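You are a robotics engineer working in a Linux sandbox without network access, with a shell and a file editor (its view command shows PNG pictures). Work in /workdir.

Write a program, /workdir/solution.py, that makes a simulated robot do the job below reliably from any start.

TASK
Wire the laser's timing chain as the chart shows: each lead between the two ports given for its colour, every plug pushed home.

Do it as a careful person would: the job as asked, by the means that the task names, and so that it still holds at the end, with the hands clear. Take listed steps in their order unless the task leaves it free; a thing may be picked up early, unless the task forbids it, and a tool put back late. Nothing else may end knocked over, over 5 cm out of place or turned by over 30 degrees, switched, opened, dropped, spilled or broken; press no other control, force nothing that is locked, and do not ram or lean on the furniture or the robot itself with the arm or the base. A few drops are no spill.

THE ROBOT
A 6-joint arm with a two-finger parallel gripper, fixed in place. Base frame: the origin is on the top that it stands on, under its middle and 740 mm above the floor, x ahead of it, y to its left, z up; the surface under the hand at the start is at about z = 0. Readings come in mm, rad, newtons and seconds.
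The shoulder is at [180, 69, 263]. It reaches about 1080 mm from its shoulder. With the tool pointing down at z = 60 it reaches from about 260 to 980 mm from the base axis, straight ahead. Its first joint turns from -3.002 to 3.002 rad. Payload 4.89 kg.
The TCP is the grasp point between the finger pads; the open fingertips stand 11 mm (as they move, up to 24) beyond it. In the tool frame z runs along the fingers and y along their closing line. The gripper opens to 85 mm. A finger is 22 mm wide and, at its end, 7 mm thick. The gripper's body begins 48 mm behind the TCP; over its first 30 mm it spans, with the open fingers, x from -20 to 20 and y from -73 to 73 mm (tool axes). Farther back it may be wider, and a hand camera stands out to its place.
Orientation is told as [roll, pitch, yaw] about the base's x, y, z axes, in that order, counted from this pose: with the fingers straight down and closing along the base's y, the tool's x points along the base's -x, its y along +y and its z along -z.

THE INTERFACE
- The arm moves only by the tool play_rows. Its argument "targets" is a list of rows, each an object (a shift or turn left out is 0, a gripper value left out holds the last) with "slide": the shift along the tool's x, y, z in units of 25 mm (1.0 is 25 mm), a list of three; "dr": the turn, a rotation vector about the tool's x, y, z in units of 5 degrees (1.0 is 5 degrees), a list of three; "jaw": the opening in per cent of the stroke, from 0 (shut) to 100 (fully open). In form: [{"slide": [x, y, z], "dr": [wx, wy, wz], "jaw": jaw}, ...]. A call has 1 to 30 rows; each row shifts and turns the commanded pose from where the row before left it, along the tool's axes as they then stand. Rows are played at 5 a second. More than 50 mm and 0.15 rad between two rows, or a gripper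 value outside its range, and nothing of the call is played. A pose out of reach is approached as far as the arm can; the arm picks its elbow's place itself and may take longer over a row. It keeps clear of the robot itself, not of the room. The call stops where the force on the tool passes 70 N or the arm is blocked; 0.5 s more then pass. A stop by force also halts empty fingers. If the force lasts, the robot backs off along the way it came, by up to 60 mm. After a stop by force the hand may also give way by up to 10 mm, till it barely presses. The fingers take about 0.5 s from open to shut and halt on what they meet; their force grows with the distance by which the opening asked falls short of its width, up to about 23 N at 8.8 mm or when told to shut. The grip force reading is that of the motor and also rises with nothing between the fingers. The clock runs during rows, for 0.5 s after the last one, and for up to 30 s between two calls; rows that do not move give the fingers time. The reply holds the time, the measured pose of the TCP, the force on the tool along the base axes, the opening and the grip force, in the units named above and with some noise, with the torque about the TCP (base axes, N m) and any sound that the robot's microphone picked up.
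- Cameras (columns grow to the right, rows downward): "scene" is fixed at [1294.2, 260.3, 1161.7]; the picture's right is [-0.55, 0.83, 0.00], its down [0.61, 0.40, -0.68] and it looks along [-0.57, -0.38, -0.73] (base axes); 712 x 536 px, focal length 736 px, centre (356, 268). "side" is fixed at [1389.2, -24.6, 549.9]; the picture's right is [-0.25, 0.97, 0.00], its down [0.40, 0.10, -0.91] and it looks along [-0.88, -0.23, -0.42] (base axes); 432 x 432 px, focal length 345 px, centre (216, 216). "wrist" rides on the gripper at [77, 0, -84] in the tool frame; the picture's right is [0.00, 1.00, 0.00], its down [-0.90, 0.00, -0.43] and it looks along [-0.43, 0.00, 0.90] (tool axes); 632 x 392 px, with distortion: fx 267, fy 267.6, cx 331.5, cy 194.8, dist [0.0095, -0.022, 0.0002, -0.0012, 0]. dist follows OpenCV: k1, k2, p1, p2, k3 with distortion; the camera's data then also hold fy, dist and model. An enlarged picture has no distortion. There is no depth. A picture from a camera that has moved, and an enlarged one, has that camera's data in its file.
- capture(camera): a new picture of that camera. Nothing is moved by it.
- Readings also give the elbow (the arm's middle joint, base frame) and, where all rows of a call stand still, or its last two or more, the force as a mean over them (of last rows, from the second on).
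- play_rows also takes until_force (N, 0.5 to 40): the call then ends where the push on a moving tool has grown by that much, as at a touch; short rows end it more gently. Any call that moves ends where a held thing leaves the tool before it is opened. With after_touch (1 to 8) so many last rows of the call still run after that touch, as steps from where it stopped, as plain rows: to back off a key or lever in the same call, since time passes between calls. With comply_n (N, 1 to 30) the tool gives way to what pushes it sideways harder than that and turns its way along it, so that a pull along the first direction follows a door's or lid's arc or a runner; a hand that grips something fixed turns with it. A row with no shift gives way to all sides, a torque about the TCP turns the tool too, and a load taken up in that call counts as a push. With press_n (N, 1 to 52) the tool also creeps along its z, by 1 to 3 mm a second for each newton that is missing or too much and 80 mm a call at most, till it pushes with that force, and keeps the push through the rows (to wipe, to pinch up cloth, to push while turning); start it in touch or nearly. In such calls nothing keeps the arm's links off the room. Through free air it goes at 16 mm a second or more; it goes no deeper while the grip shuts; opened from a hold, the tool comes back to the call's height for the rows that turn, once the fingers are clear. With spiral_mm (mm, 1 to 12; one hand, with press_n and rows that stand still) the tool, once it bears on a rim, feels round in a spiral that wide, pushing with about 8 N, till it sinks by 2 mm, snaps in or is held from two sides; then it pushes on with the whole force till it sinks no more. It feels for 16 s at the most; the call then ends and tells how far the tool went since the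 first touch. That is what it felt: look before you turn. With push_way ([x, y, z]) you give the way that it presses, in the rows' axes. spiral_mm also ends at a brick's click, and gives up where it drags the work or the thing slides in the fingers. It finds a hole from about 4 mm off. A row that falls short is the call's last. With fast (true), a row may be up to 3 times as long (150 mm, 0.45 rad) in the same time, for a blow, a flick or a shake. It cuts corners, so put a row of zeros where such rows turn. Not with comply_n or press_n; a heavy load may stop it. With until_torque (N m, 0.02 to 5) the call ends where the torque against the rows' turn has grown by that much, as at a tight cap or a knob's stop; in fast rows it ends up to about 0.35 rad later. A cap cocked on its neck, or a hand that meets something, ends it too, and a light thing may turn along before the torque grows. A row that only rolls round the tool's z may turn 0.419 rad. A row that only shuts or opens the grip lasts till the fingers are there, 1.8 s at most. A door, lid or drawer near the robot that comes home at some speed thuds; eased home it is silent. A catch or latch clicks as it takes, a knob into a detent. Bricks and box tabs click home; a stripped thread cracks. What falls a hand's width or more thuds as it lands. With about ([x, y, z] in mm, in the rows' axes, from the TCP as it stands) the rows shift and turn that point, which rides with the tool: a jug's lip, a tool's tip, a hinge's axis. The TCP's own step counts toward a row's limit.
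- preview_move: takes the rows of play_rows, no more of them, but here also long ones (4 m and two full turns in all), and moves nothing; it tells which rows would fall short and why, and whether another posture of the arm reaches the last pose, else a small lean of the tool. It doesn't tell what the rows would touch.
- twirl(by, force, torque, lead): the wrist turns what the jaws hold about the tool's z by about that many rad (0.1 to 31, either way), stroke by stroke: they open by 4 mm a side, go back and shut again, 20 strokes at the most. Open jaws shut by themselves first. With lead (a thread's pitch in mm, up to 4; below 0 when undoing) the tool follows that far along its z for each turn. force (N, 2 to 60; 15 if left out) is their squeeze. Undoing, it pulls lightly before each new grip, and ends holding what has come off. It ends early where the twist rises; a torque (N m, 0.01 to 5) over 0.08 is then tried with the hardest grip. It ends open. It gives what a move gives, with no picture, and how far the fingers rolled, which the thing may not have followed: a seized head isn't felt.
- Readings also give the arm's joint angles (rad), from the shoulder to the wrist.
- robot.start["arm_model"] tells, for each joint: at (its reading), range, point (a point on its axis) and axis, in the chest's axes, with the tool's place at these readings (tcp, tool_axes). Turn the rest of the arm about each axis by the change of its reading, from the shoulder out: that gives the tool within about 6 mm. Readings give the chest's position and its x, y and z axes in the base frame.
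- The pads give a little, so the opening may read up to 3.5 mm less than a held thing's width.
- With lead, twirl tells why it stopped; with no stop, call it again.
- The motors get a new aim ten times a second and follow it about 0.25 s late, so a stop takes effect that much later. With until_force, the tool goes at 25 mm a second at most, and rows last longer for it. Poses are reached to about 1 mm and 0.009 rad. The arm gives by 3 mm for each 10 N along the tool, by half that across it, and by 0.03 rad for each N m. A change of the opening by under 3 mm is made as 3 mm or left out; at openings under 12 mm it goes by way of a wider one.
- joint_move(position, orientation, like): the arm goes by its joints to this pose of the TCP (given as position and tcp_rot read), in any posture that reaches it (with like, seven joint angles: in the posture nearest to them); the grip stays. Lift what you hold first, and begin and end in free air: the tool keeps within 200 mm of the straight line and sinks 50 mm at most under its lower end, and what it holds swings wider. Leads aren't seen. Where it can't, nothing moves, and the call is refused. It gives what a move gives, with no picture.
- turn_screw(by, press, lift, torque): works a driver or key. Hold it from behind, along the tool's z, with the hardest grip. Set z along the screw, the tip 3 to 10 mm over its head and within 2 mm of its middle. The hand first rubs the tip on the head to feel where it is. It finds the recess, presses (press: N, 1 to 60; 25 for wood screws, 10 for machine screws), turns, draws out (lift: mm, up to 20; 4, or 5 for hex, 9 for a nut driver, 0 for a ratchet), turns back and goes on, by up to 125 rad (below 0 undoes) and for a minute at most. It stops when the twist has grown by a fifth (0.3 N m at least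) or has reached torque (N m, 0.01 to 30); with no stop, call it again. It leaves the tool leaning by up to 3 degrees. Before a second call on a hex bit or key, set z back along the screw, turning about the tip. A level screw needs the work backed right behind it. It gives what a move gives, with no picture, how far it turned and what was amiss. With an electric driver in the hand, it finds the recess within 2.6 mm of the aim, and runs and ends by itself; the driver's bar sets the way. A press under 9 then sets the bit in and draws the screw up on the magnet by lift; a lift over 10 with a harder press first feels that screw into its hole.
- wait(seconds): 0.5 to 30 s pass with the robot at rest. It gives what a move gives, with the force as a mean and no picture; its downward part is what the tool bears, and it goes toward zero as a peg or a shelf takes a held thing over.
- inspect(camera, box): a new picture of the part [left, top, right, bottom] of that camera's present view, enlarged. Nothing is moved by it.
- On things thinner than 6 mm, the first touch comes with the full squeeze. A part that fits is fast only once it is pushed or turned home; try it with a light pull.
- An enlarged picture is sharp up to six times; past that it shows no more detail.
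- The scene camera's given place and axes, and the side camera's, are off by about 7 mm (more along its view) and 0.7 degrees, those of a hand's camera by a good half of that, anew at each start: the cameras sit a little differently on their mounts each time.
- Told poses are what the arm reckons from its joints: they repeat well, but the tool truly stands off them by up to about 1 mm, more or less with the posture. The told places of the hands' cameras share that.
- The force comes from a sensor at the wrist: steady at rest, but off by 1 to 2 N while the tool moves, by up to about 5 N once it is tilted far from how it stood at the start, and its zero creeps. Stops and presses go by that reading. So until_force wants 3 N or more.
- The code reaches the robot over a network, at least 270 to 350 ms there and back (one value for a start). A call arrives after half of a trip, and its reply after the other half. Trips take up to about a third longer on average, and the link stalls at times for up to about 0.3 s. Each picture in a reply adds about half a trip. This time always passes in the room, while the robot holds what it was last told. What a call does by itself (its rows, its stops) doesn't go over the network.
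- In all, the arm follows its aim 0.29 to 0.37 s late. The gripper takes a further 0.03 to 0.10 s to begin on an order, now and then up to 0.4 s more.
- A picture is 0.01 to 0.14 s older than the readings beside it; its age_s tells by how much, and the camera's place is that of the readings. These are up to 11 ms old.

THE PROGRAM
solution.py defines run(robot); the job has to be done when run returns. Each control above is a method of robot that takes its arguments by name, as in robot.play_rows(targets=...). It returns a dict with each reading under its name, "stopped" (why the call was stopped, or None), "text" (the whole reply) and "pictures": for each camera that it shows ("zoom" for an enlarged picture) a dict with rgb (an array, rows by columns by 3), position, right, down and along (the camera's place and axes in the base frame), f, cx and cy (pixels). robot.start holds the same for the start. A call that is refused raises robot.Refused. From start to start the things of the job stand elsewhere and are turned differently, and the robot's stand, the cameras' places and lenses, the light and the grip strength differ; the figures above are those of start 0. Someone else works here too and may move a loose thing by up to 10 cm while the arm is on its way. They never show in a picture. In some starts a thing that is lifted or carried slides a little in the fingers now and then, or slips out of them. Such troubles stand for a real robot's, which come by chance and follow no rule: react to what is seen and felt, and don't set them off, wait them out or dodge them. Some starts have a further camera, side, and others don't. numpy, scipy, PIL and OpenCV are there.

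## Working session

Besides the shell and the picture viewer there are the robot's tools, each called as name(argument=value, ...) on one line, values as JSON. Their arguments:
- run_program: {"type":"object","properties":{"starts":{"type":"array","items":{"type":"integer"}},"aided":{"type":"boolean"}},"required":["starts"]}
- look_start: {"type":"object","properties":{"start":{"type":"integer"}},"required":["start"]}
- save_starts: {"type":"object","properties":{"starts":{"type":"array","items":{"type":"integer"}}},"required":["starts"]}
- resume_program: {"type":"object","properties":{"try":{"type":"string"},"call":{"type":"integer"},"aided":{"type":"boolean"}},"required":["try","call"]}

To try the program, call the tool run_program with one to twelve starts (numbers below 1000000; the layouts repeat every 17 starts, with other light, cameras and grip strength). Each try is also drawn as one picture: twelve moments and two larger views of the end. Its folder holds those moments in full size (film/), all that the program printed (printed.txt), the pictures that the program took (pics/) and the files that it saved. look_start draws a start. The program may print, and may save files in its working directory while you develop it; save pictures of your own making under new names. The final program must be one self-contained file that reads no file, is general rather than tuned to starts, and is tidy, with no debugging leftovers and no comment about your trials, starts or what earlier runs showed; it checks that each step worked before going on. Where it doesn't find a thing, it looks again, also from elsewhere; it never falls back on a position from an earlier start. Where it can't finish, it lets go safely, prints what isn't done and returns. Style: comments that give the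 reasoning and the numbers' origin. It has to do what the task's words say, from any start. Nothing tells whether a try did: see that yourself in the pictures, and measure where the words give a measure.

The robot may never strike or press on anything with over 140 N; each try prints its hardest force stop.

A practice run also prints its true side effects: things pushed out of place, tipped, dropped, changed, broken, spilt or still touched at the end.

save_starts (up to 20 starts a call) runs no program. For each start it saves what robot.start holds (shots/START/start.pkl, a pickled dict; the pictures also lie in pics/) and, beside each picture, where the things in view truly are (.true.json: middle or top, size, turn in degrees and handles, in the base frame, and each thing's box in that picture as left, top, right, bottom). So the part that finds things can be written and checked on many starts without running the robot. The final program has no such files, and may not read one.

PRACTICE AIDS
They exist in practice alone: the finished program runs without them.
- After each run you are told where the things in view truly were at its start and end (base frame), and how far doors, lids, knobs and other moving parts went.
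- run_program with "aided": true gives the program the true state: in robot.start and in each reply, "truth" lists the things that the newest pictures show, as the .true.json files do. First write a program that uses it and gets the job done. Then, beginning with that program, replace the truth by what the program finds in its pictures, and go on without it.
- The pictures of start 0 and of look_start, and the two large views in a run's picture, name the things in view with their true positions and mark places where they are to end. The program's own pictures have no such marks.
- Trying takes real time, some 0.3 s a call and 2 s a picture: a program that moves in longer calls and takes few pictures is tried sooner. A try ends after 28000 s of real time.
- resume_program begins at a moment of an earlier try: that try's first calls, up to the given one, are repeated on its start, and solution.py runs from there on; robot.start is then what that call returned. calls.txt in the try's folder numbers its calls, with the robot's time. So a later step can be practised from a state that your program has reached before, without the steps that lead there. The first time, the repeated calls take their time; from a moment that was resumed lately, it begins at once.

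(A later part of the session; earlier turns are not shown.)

run_program(starts=[2006,2007,2008,2009,2010,2011,2012,2013,2014,2015,2016,2017], aided=false)

```text
start 2006: the program ran to its end; ended at 905 s after 461 calls; force stops 0; side effects: none; picture: runs/037_start2006/film.png
truly, at the start (base frame, mm): green lead middle [746.0, -208.0, 3.0]; green plug middle [610.0, -123.0, 6.0], turned 63.0 degrees; green plug middle [592.0, -162.0, 6.0], turned 65.0 degrees; white lead middle [364.0, -169.0, 3.0]; white plug middle [476.0, -55.0, 7.0], turned -65.0 degrees; white plug middle [502.0, -89.0, 7.0], turned -130.0 degrees; red lead middle [726.0, -263.0, 3.0]; red plug middle [571.0, -246.0, 6.0], turned -93.0 degrees; red plug middle [564.0, -275.0, 6.0], turned -90.0 degrees; orange lead middle [276.0, -120.0, 4.0]; orange plug middle [424.0, -187.0, 7.0], turned 25.0 degrees; orange plug middle [396.0, -225.0, 7.0], turned -118.0 degrees; yellow lead middle [782.0, -323.0, 3.0]; yellow plug middle [622.0, -331.0, 7.0], turned 93.0 degrees; yellow plug middle [630.0, -373.0, 7.0], turned 59.0 degrees; blue lead middle [194.0, -388.0, 3.0]
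truly, at the end (base frame, mm): green lead middle [527.0, -357.0, 19.0]; green plug middle [370.0, -438.0, 39.0], turned 16.0 degrees; green plug middle [545.0, -438.0, 40.0], turned 175.0 degrees; white lead middle [294.0, -348.0, 24.0]; white plug middle [155.0, -438.0, 40.0], turned 90.0 degrees; white plug middle [455.0, -438.0, 40.0], turned 3.0 degrees; red lead middle [704.0, -306.0, 18.0]; red plug middle [635.0, -438.0, 40.0], turned 2.0 degrees; red plug middle [821.0, -421.0, 40.0], turned 6.0 degrees; orange lead middle [251.0, -289.0, 16.0]; orange plug middle [210.0, -438.0, 40.0], turned 2.0 degrees; orange plug middle [310.0, -438.0, 40.0], turned 3.0 degrees; yellow lead middle [738.0, -345.0, 12.0]; yellow plug middle [760.0, -423.0, 40.0], turned 7.0 degrees; yellow plug middle [591.0, -438.0, 39.0], turned 57.0 degrees; blue lead middle [284.0, -389.0, 21.0]
yellow lead to Q-SWITCH: the fingers came down on something
yellow lead to Q-SWITCH: the fingers came down on something
yellow lead to Q-SWITCH: the lead is caught
All twelve plugs are home.

start 2007: the program ran to its end; ended at 787 s after 410 calls; force stops 0; side effects: none; picture: runs/037_start2007/film.png
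truly, at the start (base frame, mm): green lead middle [839.0, -145.0, 3.0]; green plug middle [678.0, -124.0, 7.0], turned 82.0 degrees; green plug middle [683.0, -163.0, 7.0], turned 92.0 degrees; white lead middle [343.0, -104.0, 3.0]; white plug middle [496.0, -59.0, 7.0], turned 107.0 degrees; white plug middle [503.0, -101.0, 7.0], turned -91.0 degrees; red lead middle [674.0, -97.0, 4.0]; red plug middle [531.0, -165.0, 7.0], turned -52.0 degrees; red plug middle [556.0, -200.0, 7.0], turned -52.0 degrees; orange lead middle [290.0, -264.0, 4.0]; orange plug middle [453.0, -244.0, 6.0], turned 95.0 degrees; orange plug middle [443.0, -293.0, 6.0], turned 87.0 degrees; yellow lead middle [735.0, -253.0, 3.0]; yellow plug middle [582.0, -308.0, 7.0], turned -62.0 degrees; yellow plug middle [605.0, -344.0, 7.0], turned 115.0 degrees; blue lead middle [221.0, -283.0, 3.0]
truly, at the end (base frame, mm): green lead middle [465.0, -237.0, 15.0]; green plug middle [370.0, -388.0, 40.0], turned 175.0 degrees; green plug middle [545.0, -388.0, 40.0], turned 176.0 degrees; white lead middle [306.0, -274.0, 19.0]; white plug middle [155.0, -388.0, 40.0], turned 10.0 degrees; white plug middle [455.0, -388.0, 40.0], turned 29.0 degrees; red lead middle [716.0, -258.0, 19.0]; red plug middle [815.0, -388.0, 40.0], turned 176.0 degrees; red plug middle [635.0, -388.0, 40.0], turned 33.0 degrees; orange lead middle [196.0, -279.0, 13.0]; orange plug middle [210.0, -388.0, 40.0], turned 169.0 degrees; orange plug middle [310.0, -388.0, 40.0], turned 4.0 degrees; yellow lead middle [681.0, -250.0, 14.0]; yellow plug middle [755.0, -388.0, 39.0], turned 174.0 degrees; yellow plug middle [590.0, -388.0, 40.0], turned 165.0 degrees; blue lead middle [292.0, -323.0, 21.0]
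All twelve plugs are home.

start 2008: the program ran to its end; ended at 884 s after 462 calls; force stops 0; side effects: none; picture: runs/037_start2008/film.png
truly, at the start (base frame, mm): green lead middle [699.0, 75.0, 3.0]; green plug middle [556.0, 2.0, 7.0], turned -45.0 degrees; green plug middle [581.0, -33.0, 7.0], turned 114.0 degrees; white lead middle [254.0, -31.0, 3.0]; white plug middle [414.0, -33.0, 7.0], turned 90.0 degrees; white plug middle [407.0, -76.0, 7.0], turned -108.0 degrees; red lead middle [648.0, -178.0, 3.0]; red plug middle [490.0, -152.0, 7.0], turned -82.0 degrees; red plug middle [489.0, -195.0, 7.0], turned 78.0 degrees; orange lead middle [167.0, -181.0, 3.0]; orange plug middle [320.0, -132.0, 7.0], turned 109.0 degrees; orange plug middle [327.0, -175.0, 7.0], turned -89.0 degrees; yellow lead middle [726.0, -287.0, 3.0]; yellow plug middle [576.0, -256.0, 7.0], turned -103.0 degrees; yellow plug middle [563.0, -297.0, 7.0], turned 69.0 degrees; blue lead middle [192.0, -314.0, 3.0]
truly, at the end (base frame, mm): green lead middle [410.0, -200.0, 20.0]; green plug middle [320.0, -338.0, 40.0], turned 180.0 degrees; green plug middle [495.0, -338.0, 40.0], turned 176.0 degrees; white lead middle [250.0, -238.0, 17.0]; white plug middle [105.0, -338.0, 39.0], turned 2.0 degrees; white plug middle [405.0, -338.0, 39.0], turned 123.0 degrees; red lead middle [673.0, -199.0, 17.0]; red plug middle [765.0, -338.0, 40.0], turned 5.0 degrees; red plug middle [585.0, -338.0, 40.0], turned 164.0 degrees; orange lead middle [213.0, -183.0, 14.0]; orange plug middle [260.0, -338.0, 40.0], turned 1.0 degrees; orange plug middle [160.0, -338.0, 39.0], turned 5.0 degrees; yellow lead middle [639.0, -205.0, 16.0]; yellow plug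 middle [705.0, -338.0, 40.0], turned 136.0 degrees; yellow plug middle [540.0, -338.0, 40.0], turned 2.0 degrees; blue lead middle [249.0, -259.0, 15.0]
orange lead to MONITOR: the fingers came down on something
All twelve plugs are home.

start 2009: the program ran to its end; ended at 910 s after 463 calls; force stops 0; side effects: none; picture: runs/037_start2009/film.png
truly, at the start (base frame, mm): green lead middle [815.0, -238.0, 4.0]; green plug middle [672.0, -173.0, 6.0], turned 82.0 degrees; green plug middle [655.0, -211.0, 7.0], turned 115.0 degrees; white lead middle [232.0, -221.0, 3.0]; white plug middle [361.0, -119.0, 7.0], turned 98.0 degrees; white plug middle [377.0, -163.0, 7.0], turned -44.0 degrees; red lead middle [782.0, -227.0, 4.0]; red plug middle [623.0, -255.0, 6.0], turned 105.0 degrees; red plug middle [637.0, -293.0, 6.0], turned 109.0 degrees; orange lead middle [268.0, -179.0, 4.0]; orange plug middle [424.0, -218.0, 7.0], turned 70.0 degrees; orange plug middle [408.0, -258.0, 7.0], turned 75.0 degrees; yellow lead middle [697.0, -332.0, 3.0]; yellow plug middle [539.0, -303.0, 7.0], turned -56.0 degrees; yellow plug middle [558.0, -341.0, 7.0], turned 111.0 degrees; blue lead middle [270.0, -402.0, 3.0]
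truly, at the end (base frame, mm): green lead middle [470.0, -341.0, 15.0]; green plug middle [545.0, -438.0, 40.0], turned 16.0 degrees; green plug middle [370.0, -438.0, 40.0], turned 177.0 degrees; white lead middle [297.0, -324.0, 31.0]; white plug middle [152.0, -411.0, 40.0], turned 4.0 degrees; white plug middle [455.0, -438.0, 40.0], turned 177.0 degrees; red lead middle [724.0, -303.0, 15.0]; red plug middle [815.0, -438.0, 40.0], turned -12.0 degrees; red plug middle [635.0, -438.0, 40.0], turned 173.0 degrees; orange lead middle [277.0, -287.0, 18.0]; orange plug middle [207.0, -414.0, 40.0], turned 5.0 degrees; orange plug middle [310.0, -438.0, 40.0], turned 46.0 degrees; yellow lead middle [753.0, -392.0, 15.0]; yellow plug middle [755.0, -438.0, 40.0], turned 127.0 degrees; yellow plug middle [590.0, -438.0, 40.0], turned 28.0 degrees; blue lead middle [300.0, -343.0, 18.0]
white lead to E: the fingers came down on something
white lead to E: the fingers came down on something
All twelve plugs are home.

start 2010: the program ran to its end; ended at 1118 s after 617 calls; force stops 0; side effects: none; picture: runs/037_start2010/film.png
truly, at the start (base frame, mm): green lead middle [505.0, -556.0, 3.0]; green plug middle [432.0, -413.0, 7.0], turned -135.0 degrees; green plug middle [397.0, -438.0, 7.0], turned 24.0 degrees; white lead middle [198.0, -111.0, 3.0]; white plug middle [288.0, -243.0, 7.0], turned 36.0 degrees; white plug middle [250.0, -262.0, 7.0], turned -162.0 degrees; red lead middle [297.0, -598.0, 3.0]; red plug middle [241.0, -444.0, 6.0], turned 26.0 degrees; red plug middle [205.0, -471.0, 6.0], turned 26.0 degrees; orange lead middle [111.0, -240.0, 3.0]; orange plug middle [232.0, -345.0, 7.0], turned 50.0 degrees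; orange plug middle [199.0, -374.0, 7.0], turned -148.0 degrees; yellow lead middle [325.0, -775.0, 3.0]; yellow plug middle [309.0, -615.0, 7.0], turned 7.0 degrees; yellow plug middle [266.0, -626.0, 7.0], turned -133.0 degrees; blue lead middle [-44.0, -316.0, 3.0]
truly, at the end (base frame, mm): green lead middle [229.0, -513.0, 23.0]; green plug middle [58.0, -465.0, 40.0], turned 135.0 degrees; green plug middle [182.0, -590.0, 40.0], turned -32.0 degrees; white lead middle [25.0, -339.0, 17.0]; white plug middle [-94.0, -314.0, 40.0], turned -45.0 degrees; white plug middle [118.0, -525.0, 40.0], turned 133.0 degrees; red lead middle [382.0, -669.0, 15.0]; red plug middle [245.0, -653.0, 40.0], turned 129.0 degrees; red plug middle [373.0, -780.0, 40.0], turned 131.0 degrees; orange lead middle [85.0, -280.0, 14.0]; orange plug middle [-55.0, -352.0, 39.0], turned -41.0 degrees; orange plug middle [16.0, -423.0, 39.0], turned -20.0 degrees; yellow lead middle [331.0, -711.0, 9.0]; yellow plug middle [330.0, -737.0, 40.0], turned -30.0 degrees; yellow plug middle [213.0, -621.0, 40.0], turned 135.0 degrees; blue lead middle [-146.0, -194.0, 24.0]
yellow lead to B: the fingers came down on something
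blue lead to D: the plug slipped out of the fingers
blue lead to D: neither the plug nor its cable can be reached
blue lead to D: neither the plug nor its cable can be reached
blue lead to D: neither the plug nor its cable can be reached
blue lead to D: neither the plug nor its cable can be reached
blue lead to D: neither the plug nor its cable can be reached
blue lead to D: neither the plug nor its cable can be reached
blue lead to D: neither the plug nor its cable can be reached
Not done: no plug is home in D.

start 2011: the program ran to its end; ended at 917 s after 476 calls; force stops 0; side effects: none; picture: runs/037_start2011/film.png
truly, at the start (base frame, mm): green lead middle [700.0, 5.0, 3.0]; green plug middle [553.0, -59.0, 7.0], turned -49.0 degrees; green plug middle [575.0, -96.0, 7.0], turned 111.0 degrees; white lead middle [300.0, -70.0, 3.0]; white plug middle [461.0, -39.0, 6.0], turned 93.0 degrees; white plug middle [456.0, -83.0, 6.0], turned 93.0 degrees; red lead middle [723.0, -288.0, 4.0]; red plug middle [592.0, -187.0, 7.0], turned -116.0 degrees; red plug middle [584.0, -222.0, 7.0], turned 105.0 degrees; orange lead middle [336.0, -149.0, 3.0]; orange plug middle [486.0, -205.0, 6.0], turned -114.0 degrees; orange plug middle [466.0, -242.0, 6.0], turned -118.0 degrees; yellow lead middle [656.0, -285.0, 3.0]; yellow plug middle [492.0, -301.0, 7.0], turned -72.0 degrees; yellow plug middle [511.0, -344.0, 7.0], turned 97.0 degrees; blue lead middle [248.0, -324.0, 3.0]
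truly, at the end (base frame, mm): green lead middle [461.0, -237.0, 15.0]; green plug middle [370.0, -388.0, 40.0], turned 179.0 degrees; green plug middle [545.0, -388.0, 40.0], turned 60.0 degrees; white lead middle [302.0, -275.0, 23.0]; white plug middle [155.0, -388.0, 40.0], turned 170.0 degrees; white plug middle [455.0, -388.0, 40.0], turned 3.0 degrees; red lead middle [775.0, -270.0, 18.0]; red plug middle [818.0, -345.0, 40.0], turned 180.0 degrees; red plug middle [635.0, -388.0, 40.0], turned 180.0 degrees; orange lead middle [266.0, -240.0, 14.0]; orange plug middle [210.0, -388.0, 40.0], turned 171.0 degrees; orange plug middle [310.0, -388.0, 40.0], turned 177.0 degrees; yellow lead middle [716.0, -275.0, 15.0]; yellow plug middle [758.0, -345.0, 40.0], turned 26.0 degrees; yellow plug middle [590.0, -388.0, 40.0], turned 173.0 degrees; blue lead middle [299.0, -298.0, 23.0]
green lead to GATE: the fingers came down on something
All twelve plugs are home.

start 2012: the program ran to its end; ended at 891 s after 448 calls; force stops 0; side effects: none; picture: runs/037_start2012/film.png
truly, at the start (base frame, mm): green lead middle [694.0, -33.0, 3.0]; green plug middle [536.0, -63.0, 7.0], turned -62.0 degrees; green plug middle [550.0, -103.0, 7.0], turned 98.0 degrees; white lead middle [318.0, -193.0, 3.0]; white plug middle [473.0, -145.0, 7.0], turned 108.0 degrees; white plug middle [476.0, -188.0, 7.0], turned -86.0 degrees; red lead middle [774.0, -193.0, 3.0]; red plug middle [616.0, -171.0, 7.0], turned -80.0 degrees; red plug middle [615.0, -214.0, 7.0], turned 79.0 degrees; orange lead middle [235.0, -254.0, 3.0]; orange plug middle [382.0, -191.0, 7.0], turned 106.0 degrees; orange plug middle [394.0, -234.0, 7.0], turned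 -88.0 degrees; yellow lead middle [699.0, -356.0, 3.0]; yellow plug middle [560.0, -276.0, 7.0], turned -102.0 degrees; yellow plug middle [544.0, -315.0, 7.0], turned 57.0 degrees; blue lead middle [185.0, -364.0, 3.0]
truly, at the end (base frame, mm): green lead middle [461.0, -237.0, 16.0]; green plug middle [370.0, -388.0, 40.0], turned -172.0 degrees; green plug middle [545.0, -388.0, 40.0], turned 27.0 degrees; white lead middle [304.0, -277.0, 19.0]; white plug middle [155.0, -388.0, 39.0], turned 142.0 degrees; white plug middle [455.0, -388.0, 39.0], turned 156.0 degrees; red lead middle [726.0, -250.0, 18.0]; red plug middle [815.0, -388.0, 40.0], turned 176.0 degrees; red plug middle [635.0, -388.0, 40.0], turned 157.0 degrees; orange lead middle [249.0, -240.0, 14.0]; orange plug middle [210.0, -388.0, 40.0], turned 151.0 degrees; orange plug middle [310.0, -388.0, 40.0], turned 6.0 degrees; yellow lead middle [685.0, -252.0, 14.0]; yellow plug middle [755.0, -388.0, 40.0], turned 7.0 degrees; yellow plug middle [590.0, -388.0, 39.0], turned 117.0 degrees; blue lead middle [298.0, -358.0, 12.0]
blue lead to TRIG: the fingers came down on something
blue lead to TRIG: the fingers came down on something
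All twelve plugs are home.

start 2013: the program ran to its end; ended at 4512 s after 2677 calls; force stops 1, the hardest at 70 N; side effects: none; picture: runs/037_start2013/film.png
truly, at the start (base frame, mm): green lead middle [838.0, -11.0, 3.0]; green plug middle [681.0, 18.0, 7.0], turned -82.0 degrees; green plug middle [679.0, -25.0, 7.0], turned 77.0 degrees; white lead middle [245.0, -24.0, 3.0]; white plug middle [386.0, 59.0, 7.0], turned -79.0 degrees; white plug middle [396.0, 17.0, 7.0], turned 107.0 degrees; red lead middle [622.0, -248.0, 3.0]; red plug middle [468.0, -211.0, 7.0], turned 78.0 degrees; red plug middle [459.0, -253.0, 7.0], turned 34.0 degrees; orange lead middle [317.0, -2.0, 4.0]; orange plug middle [471.0, -51.0, 6.0], turned -113.0 degrees; orange plug middle [449.0, -89.0, 7.0], turned -112.0 degrees; yellow lead middle [815.0, -228.0, 3.0]; yellow plug middle [658.0, -193.0, 7.0], turned -53.0 degrees; yellow plug middle [656.0, -246.0, 7.0], turned 114.0 degrees; blue lead middle [236.0, -205.0, 3.0]
truly, at the end (base frame, mm): green lead middle [464.0, -151.0, 18.0]; green plug middle [370.0, -288.0, 40.0], turned -174.0 degrees; green plug middle [545.0, -288.0, 40.0], turned 17.0 degrees; white lead middle [355.0, -109.0, 24.0]; white plug middle [388.0, -119.0, 7.0], turned -104.0 degrees; white plug middle [455.0, -288.0, 40.0], turned 143.0 degrees; red lead middle [747.0, -244.0, 21.0]; red plug middle [815.0, -288.0, 41.0], turned -103.0 degrees; red plug middle [635.0, -288.0, 40.0], turned -1.0 degrees; orange lead middle [271.0, -114.0, 11.0]; orange plug middle [310.0, -288.0, 39.0], turned 51.0 degrees; orange plug middle [317.0, -187.0, 8.0], turned -21.0 degrees; yellow lead middle [741.0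, -190.0, 16.0]; yellow plug middle [755.0, -288.0, 40.0], turned 166.0 degrees; yellow plug middle [590.0, -288.0, 40.0], turned 10.0 degrees; blue lead middle [313.0, -183.0, 13.0]
blue lead to TRIG: the port can't be reached with the plug held so
white lead to CH 2: the plug doesn't go into the port
white lead to CH 2: the plug doesn't go into the port
white lead to CH 2: the plug doesn't go into the port
white lead to CH 2: the plug doesn't go into the port
white lead to CH 2: the plug doesn't go into the port
white lead to CH 2: the plug doesn't go into the port
white lead to CH 2: the plug doesn't go into the port
white lead to CH 2: the plug is not where it was seen
orange lead to CH 1: the plug doesn't go into the port
orange lead to CH 1: the plug doesn't go into the port
orange lead to CH 1: the plug doesn't go into the port
orange lead to CH 1: the plug doesn't go into the port
orange lead to CH 1: the plug doesn't go into the port
orange lead to CH 1: the plug doesn't go into the port
orange lead to CH 1: the plug doesn't go into the port
orange lead to CH 1: the plug doesn't go into the port
orange lead to CH 1: the plug doesn't go into the port
orange lead to CH 1: the plug doesn't go into the port
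orange lead to CH 1: the plug doesn't go into the port
Not done: no plug is home in CH 2, CH 1.

start 2014: the program ran to its end; ended at 879 s after 471 calls; force stops 0; side effects: none; picture: runs/037_start2014/film.png
truly, at the start (base frame, mm): green lead middle [591.0, -154.0, 3.0]; green plug middle [451.0, -231.0, 7.0], turned -43.0 degrees; green plug middle [477.0, -266.0, 7.0], turned 116.0 degrees; white lead middle [243.0, -65.0, 3.0]; white plug middle [395.0, -115.0, 7.0], turned 67.0 degrees; white plug middle [380.0, -149.0, 7.0], turned -152.0 degrees; red lead middle [810.0, -188.0, 3.0]; red plug middle [652.0, -213.0, 7.0], turned 140.0 degrees; red plug middle [664.0, -254.0, 7.0], turned 114.0 degrees; orange lead middle [355.0, -51.0, 3.0]; orange plug middle [503.0, -114.0, 7.0], turned 108.0 degrees; orange plug middle [481.0, -151.0, 7.0], turned 71.0 degrees; yellow lead middle [730.0, -201.0, 3.0]; yellow plug middle [590.0, -277.0, 6.0], turned 127.0 degrees; yellow plug middle [614.0, -312.0, 6.0], turned 129.0 degrees; blue lead middle [220.0, -288.0, 3.0]
truly, at the end (base frame, mm): green lead middle [469.0, -254.0, 16.0]; green plug middle [545.0, -388.0, 40.0], turned 61.0 degrees; green plug middle [370.0, -388.0, 40.0], turned 95.0 degrees; white lead middle [311.0, -264.0, 19.0]; white plug middle [156.0, -372.0, 39.0], turned 158.0 degrees; white plug middle [455.0, -388.0, 40.0], turned 4.0 degrees; red lead middle [726.0, -244.0, 20.0]; red plug middle [635.0, -388.0, 40.0], turned -173.0 degrees; red plug middle [818.0, -372.0, 40.0], turned -179.0 degrees; orange lead middle [238.0, -238.0, 18.0]; orange plug middle [210.0, -375.0, 40.0], turned -2.0 degrees; orange plug middle [310.0, -388.0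, 40.0], turned 3.0 degrees; yellow lead middle [687.0, -253.0, 14.0]; yellow plug middle [757.0, -373.0, 40.0], turned 174.0 degrees; yellow plug middle [590.0, -388.0, 40.0], turned 176.0 degrees; blue lead middle [305.0, -295.0, 23.0]
All twelve plugs are home.

start 2015: the program ran to its end; ended at 1137 s after 670 calls; force stops 0; side effects: none; picture: runs/037_start2015/film.png
truly, at the start (base frame, mm): green lead middle [756.0, -111.0, 3.0]; green plug middle [596.0, -131.0, 7.0], turned -65.0 degrees; green plug middle [607.0, -172.0, 7.0], turned 94.0 degrees; white lead middle [353.0, -174.0, 6.0]; white plug middle [492.0, -167.0, 7.0], turned 123.0 degrees; white plug middle [511.0, -206.0, 7.0], turned 120.0 degrees; red lead middle [727.0, -302.0, 3.0]; red plug middle [594.0, -241.0, 7.0], turned -124.0 degrees; red plug middle [567.0, -275.0, 7.0], turned 47.0 degrees; orange lead middle [263.0, -116.0, 3.0]; orange plug middle [414.0, -170.0, 7.0], turned -137.0 degrees; orange plug middle [394.0, -208.0, 7.0], turned -131.0 degrees; yellow lead middle [780.0, -366.0, 3.0]; yellow plug middle [628.0, -331.0, 7.0], turned -100.0 degrees; yellow plug middle [618.0, -373.0, 7.0], turned 74.0 degrees; blue lead middle [324.0, -413.0, 3.0]
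truly, at the end (base frame, mm): green lead middle [461.0, -286.0, 16.0]; green plug middle [370.0, -438.0, 40.0], turned 179.0 degrees; green plug middle [545.0, -438.0, 40.0], turned 12.0 degrees; white lead middle [309.0, -328.0, 22.0]; white plug middle [155.0, -438.0, 40.0], turned 30.0 degrees; white plug middle [455.0, -438.0, 40.0], turned 13.0 degrees; red lead middle [707.0, -283.0, 16.0]; red plug middle [816.0, -401.0, 40.0], turned 93.0 degrees; red plug middle [635.0, -438.0, 40.0], turned 36.0 degrees; orange lead middle [237.0, -293.0, 21.0]; orange plug middle [210.0, -438.0, 40.0], turned 0.0 degrees; orange plug middle [310.0, -438.0, 40.0], turned 10.0 degrees; yellow lead middle [738.0, -366.0, 13.0]; yellow plug middle [757.0, -414.0, 40.0], turned 87.0 degrees; yellow plug middle [590.0, -438.0, 40.0], turned 17.0 degrees; blue lead middle [303.0, -348.0, 22.0]
All twelve plugs are home.

start 2016: the program ran to its end; ended at 1234 s after 585 calls; force stops 0; side effects: none; picture: runs/037_start2016/film.png
truly, at the start (base frame, mm): green lead middle [822.0, -247.0, 3.0]; green plug middle [691.0, -154.0, 7.0], turned -71.0 degrees; green plug middle [671.0, -192.0, 7.0], turned 16.0 degrees; white lead middle [221.0, -223.0, 3.0]; white plug middle [359.0, -143.0, 7.0], turned 121.0 degrees; white plug middle [376.0, -183.0, 7.0], turned -77.0 degrees; red lead middle [806.0, -351.0, 3.0]; red plug middle [651.0, -313.0, 7.0], turned 63.0 degrees; red plug middle [646.0, -357.0, 6.0], turned -95.0 degrees; orange lead middle [306.0, -329.0, 3.0]; orange plug middle [450.0, -259.0, 7.0], turned -172.0 degrees; orange plug middle [463.0, -300.0, 7.0], turned 109.0 degrees; yellow lead middle [730.0, -342.0, 5.0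]; yellow plug middle [576.0, -373.0, 7.0], turned 98.0 degrees; yellow plug middle [590.0, -413.0, 7.0], turned 106.0 degrees; blue lead middle [208.0, -456.0, 3.0]
truly, at the end (base frame, mm): green lead middle [468.0, -308.0, 23.0]; green plug middle [370.0, -438.0, 40.0], turned 178.0 degrees; green plug middle [545.0, -438.0, 39.0], turned 98.0 degrees; white lead middle [300.0, -337.0, 21.0]; white plug middle [155.0, -438.0, 40.0], turned 49.0 degrees; white plug middle [455.0, -438.0, 39.0], turned 29.0 degrees; red lead middle [800.0, -374.0, 14.0]; red plug middle [822.0, -423.0, 40.0], turned 177.0 degrees; red plug middle [635.0, -438.0, 40.0], turned 9.0 degrees; orange lead middle [241.0, -292.0, 15.0]; orange plug middle [210.0, -438.0, 40.0], turned 8.0 degrees; orange plug middle [310.0, -438.0, 40.0], turned 11.0 degrees; yellow lead middle [713.0, -309.0, 28.0]; yellow plug middle [590.0, -438.0, 40.0], turned -180.0 degrees; yellow plug middle [762.0, -422.0, 40.0], turned 177.0 degrees; blue lead middle [296.0, -411.0, 9.0]
yellow lead to Q-SWITCH: the plug is not where it was seen
yellow lead to Q-SWITCH: the lead is caught
yellow lead to Q-SWITCH: the lead is caught
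yellow lead to Q-SWITCH: the lead is caught
yellow lead to Q-SWITCH: the fingers came down on something
yellow lead to B: the fingers shut to 3.1 mm
All twelve plugs are home.

start 2017: the program ran to its end; ended at 796 s after 421 calls; force stops 0; side effects: none; picture: runs/037_start2017/film.png
truly, at the start (base frame, mm): green lead middle [738.0, -145.0, 3.0]; green plug middle [583.0, -186.0, 7.0], turned -57.0 degrees; green plug middle [600.0, -225.0, 7.0], turned 102.0 degrees; white lead middle [272.0, -164.0, 3.0]; white plug middle [430.0, -191.0, 7.0], turned 81.0 degrees; white plug middle [417.0, -232.0, 7.0], turned -117.0 degrees; red lead middle [583.0, -402.0, 3.0]; red plug middle [434.0, -343.0, 7.0], turned -94.0 degrees; red plug middle [424.0, -384.0, 7.0], turned 66.0 degrees; orange lead middle [171.0, -200.0, 3.0]; orange plug middle [326.0, -241.0, 7.0], turned 76.0 degrees; orange plug middle [309.0, -281.0, 7.0], turned -122.0 degrees; yellow lead middle [798.0, -366.0, 3.0]; yellow plug middle [638.0, -363.0, 7.0], turned -73.0 degrees; yellow plug middle [642.0, -405.0, 7.0], turned 86.0 degrees; blue lead middle [171.0, -328.0, 3.0]
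truly, at the end (base frame, mm): green lead middle [412.0, -286.0, 15.0]; green plug middle [320.0, -438.0, 40.0], turned 169.0 degrees; green plug middle [495.0, -438.0, 39.0], turned 35.0 degrees; white lead middle [259.0, -314.0, 20.0]; white plug middle [104.0, -415.0, 40.0], turned -1.0 degrees; white plug middle [405.0, -438.0, 40.0], turned 33.0 degrees; red lead middle [719.0, -386.0, 15.0]; red plug middle [765.0, -438.0, 40.0], turned 0.0 degrees; red plug middle [585.0, -438.0, 39.0], turned 8.0 degrees; orange lead middle [176.0, -292.0, 14.0]; orange plug middle [159.0, -415.0, 40.0], turned 146.0 degrees; orange plug middle [260.0, -438.0, 40.0], turned 173.0 degrees; yellow lead middle [656.0, -295.0, 16.0]; yellow plug middle [540.0, -438.0, 40.0], turned 120.0 degrees; yellow plug middle [705.0, -438.0, 40.0], turned 4.0 degrees; blue lead middle [252.0, -314.0, 16.0]
All twelve plugs are home.
```

```bash
cd /workdir; ls; ls dev; wc -l dev/parts/*; ls runs | tail -30
```

```text
__pycache__
dev
pics
runs
shots
solution.py
start0
base.py
body.py
body2.py
body3.py
body4.py
bodyx.npy
build.sh
cam.py
closeups.py
downs.py
e1.py
e2.py
e3.py
e4.py
e5.py
e6.py
e7.py
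ed.py
empty.py
exp_close.py
exp_l7.py
exp_l7b.py
exp_l7c.py
exp_lift.py
exp_one.py
exp_s2.py
exp_scan.py
exp_survey.py
exp_tol.py
exp_tol2.py
exp_touch.py
fp.py
harness.py
info.py
kept.py
logs.py
m1.png
m2.png
m3.png
montage.py
n.sh
old
parts
pic.py
prev.pkl
prevdata.py
replay.py
scan7.py
show.py
sol.py
state016.pkl
strip.py
t1.py
t10.py
t11.py
t12.py
t13.py
t14.py
t15.py
t16.py
t17.py
t18.pkl
t18.py
t19.py
t2.py
t20.py
t21.py
t22.py
t23.py
t24.py
t25.py
t26.py
t27.py
t28.py
t29.py
t3.py
t30.py
t31.pkl
t31.py
t32.py
t33.py
t34.py
t35.pkl
t35.py
t36.py
t37.py
t38.py
t39.py
t4.py
t40.py
t41.py
t42.py
t43.py
t44.py
t45.py
t46.py
t5.py
t6.py
t7.py
t8.py
t9.py
   107 dev/parts/10_head.py
    76 dev/parts/20_view.py
   205 dev/parts/30_ports.py
   376 dev/parts/40_arm.py
   301 dev/parts/50_plugs.py
    91 dev/parts/60_survey.py
   751 dev/parts/70_job.py
  1907 total
035_start22
035_start39
035_start53
035_start55
035_start58
035_start70
035_start72
035_start75
036_start361
036_start39
036_start53
036_start55
036_start58
036_start70
036_start87
036_start89
036_start90
036_start92
037_start2006
037_start2007
037_start2008
037_start2009
037_start2010
037_start2011
037_start2012
037_start2013
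037_start2014
037_start2015
037_start2016
037_start2017
```

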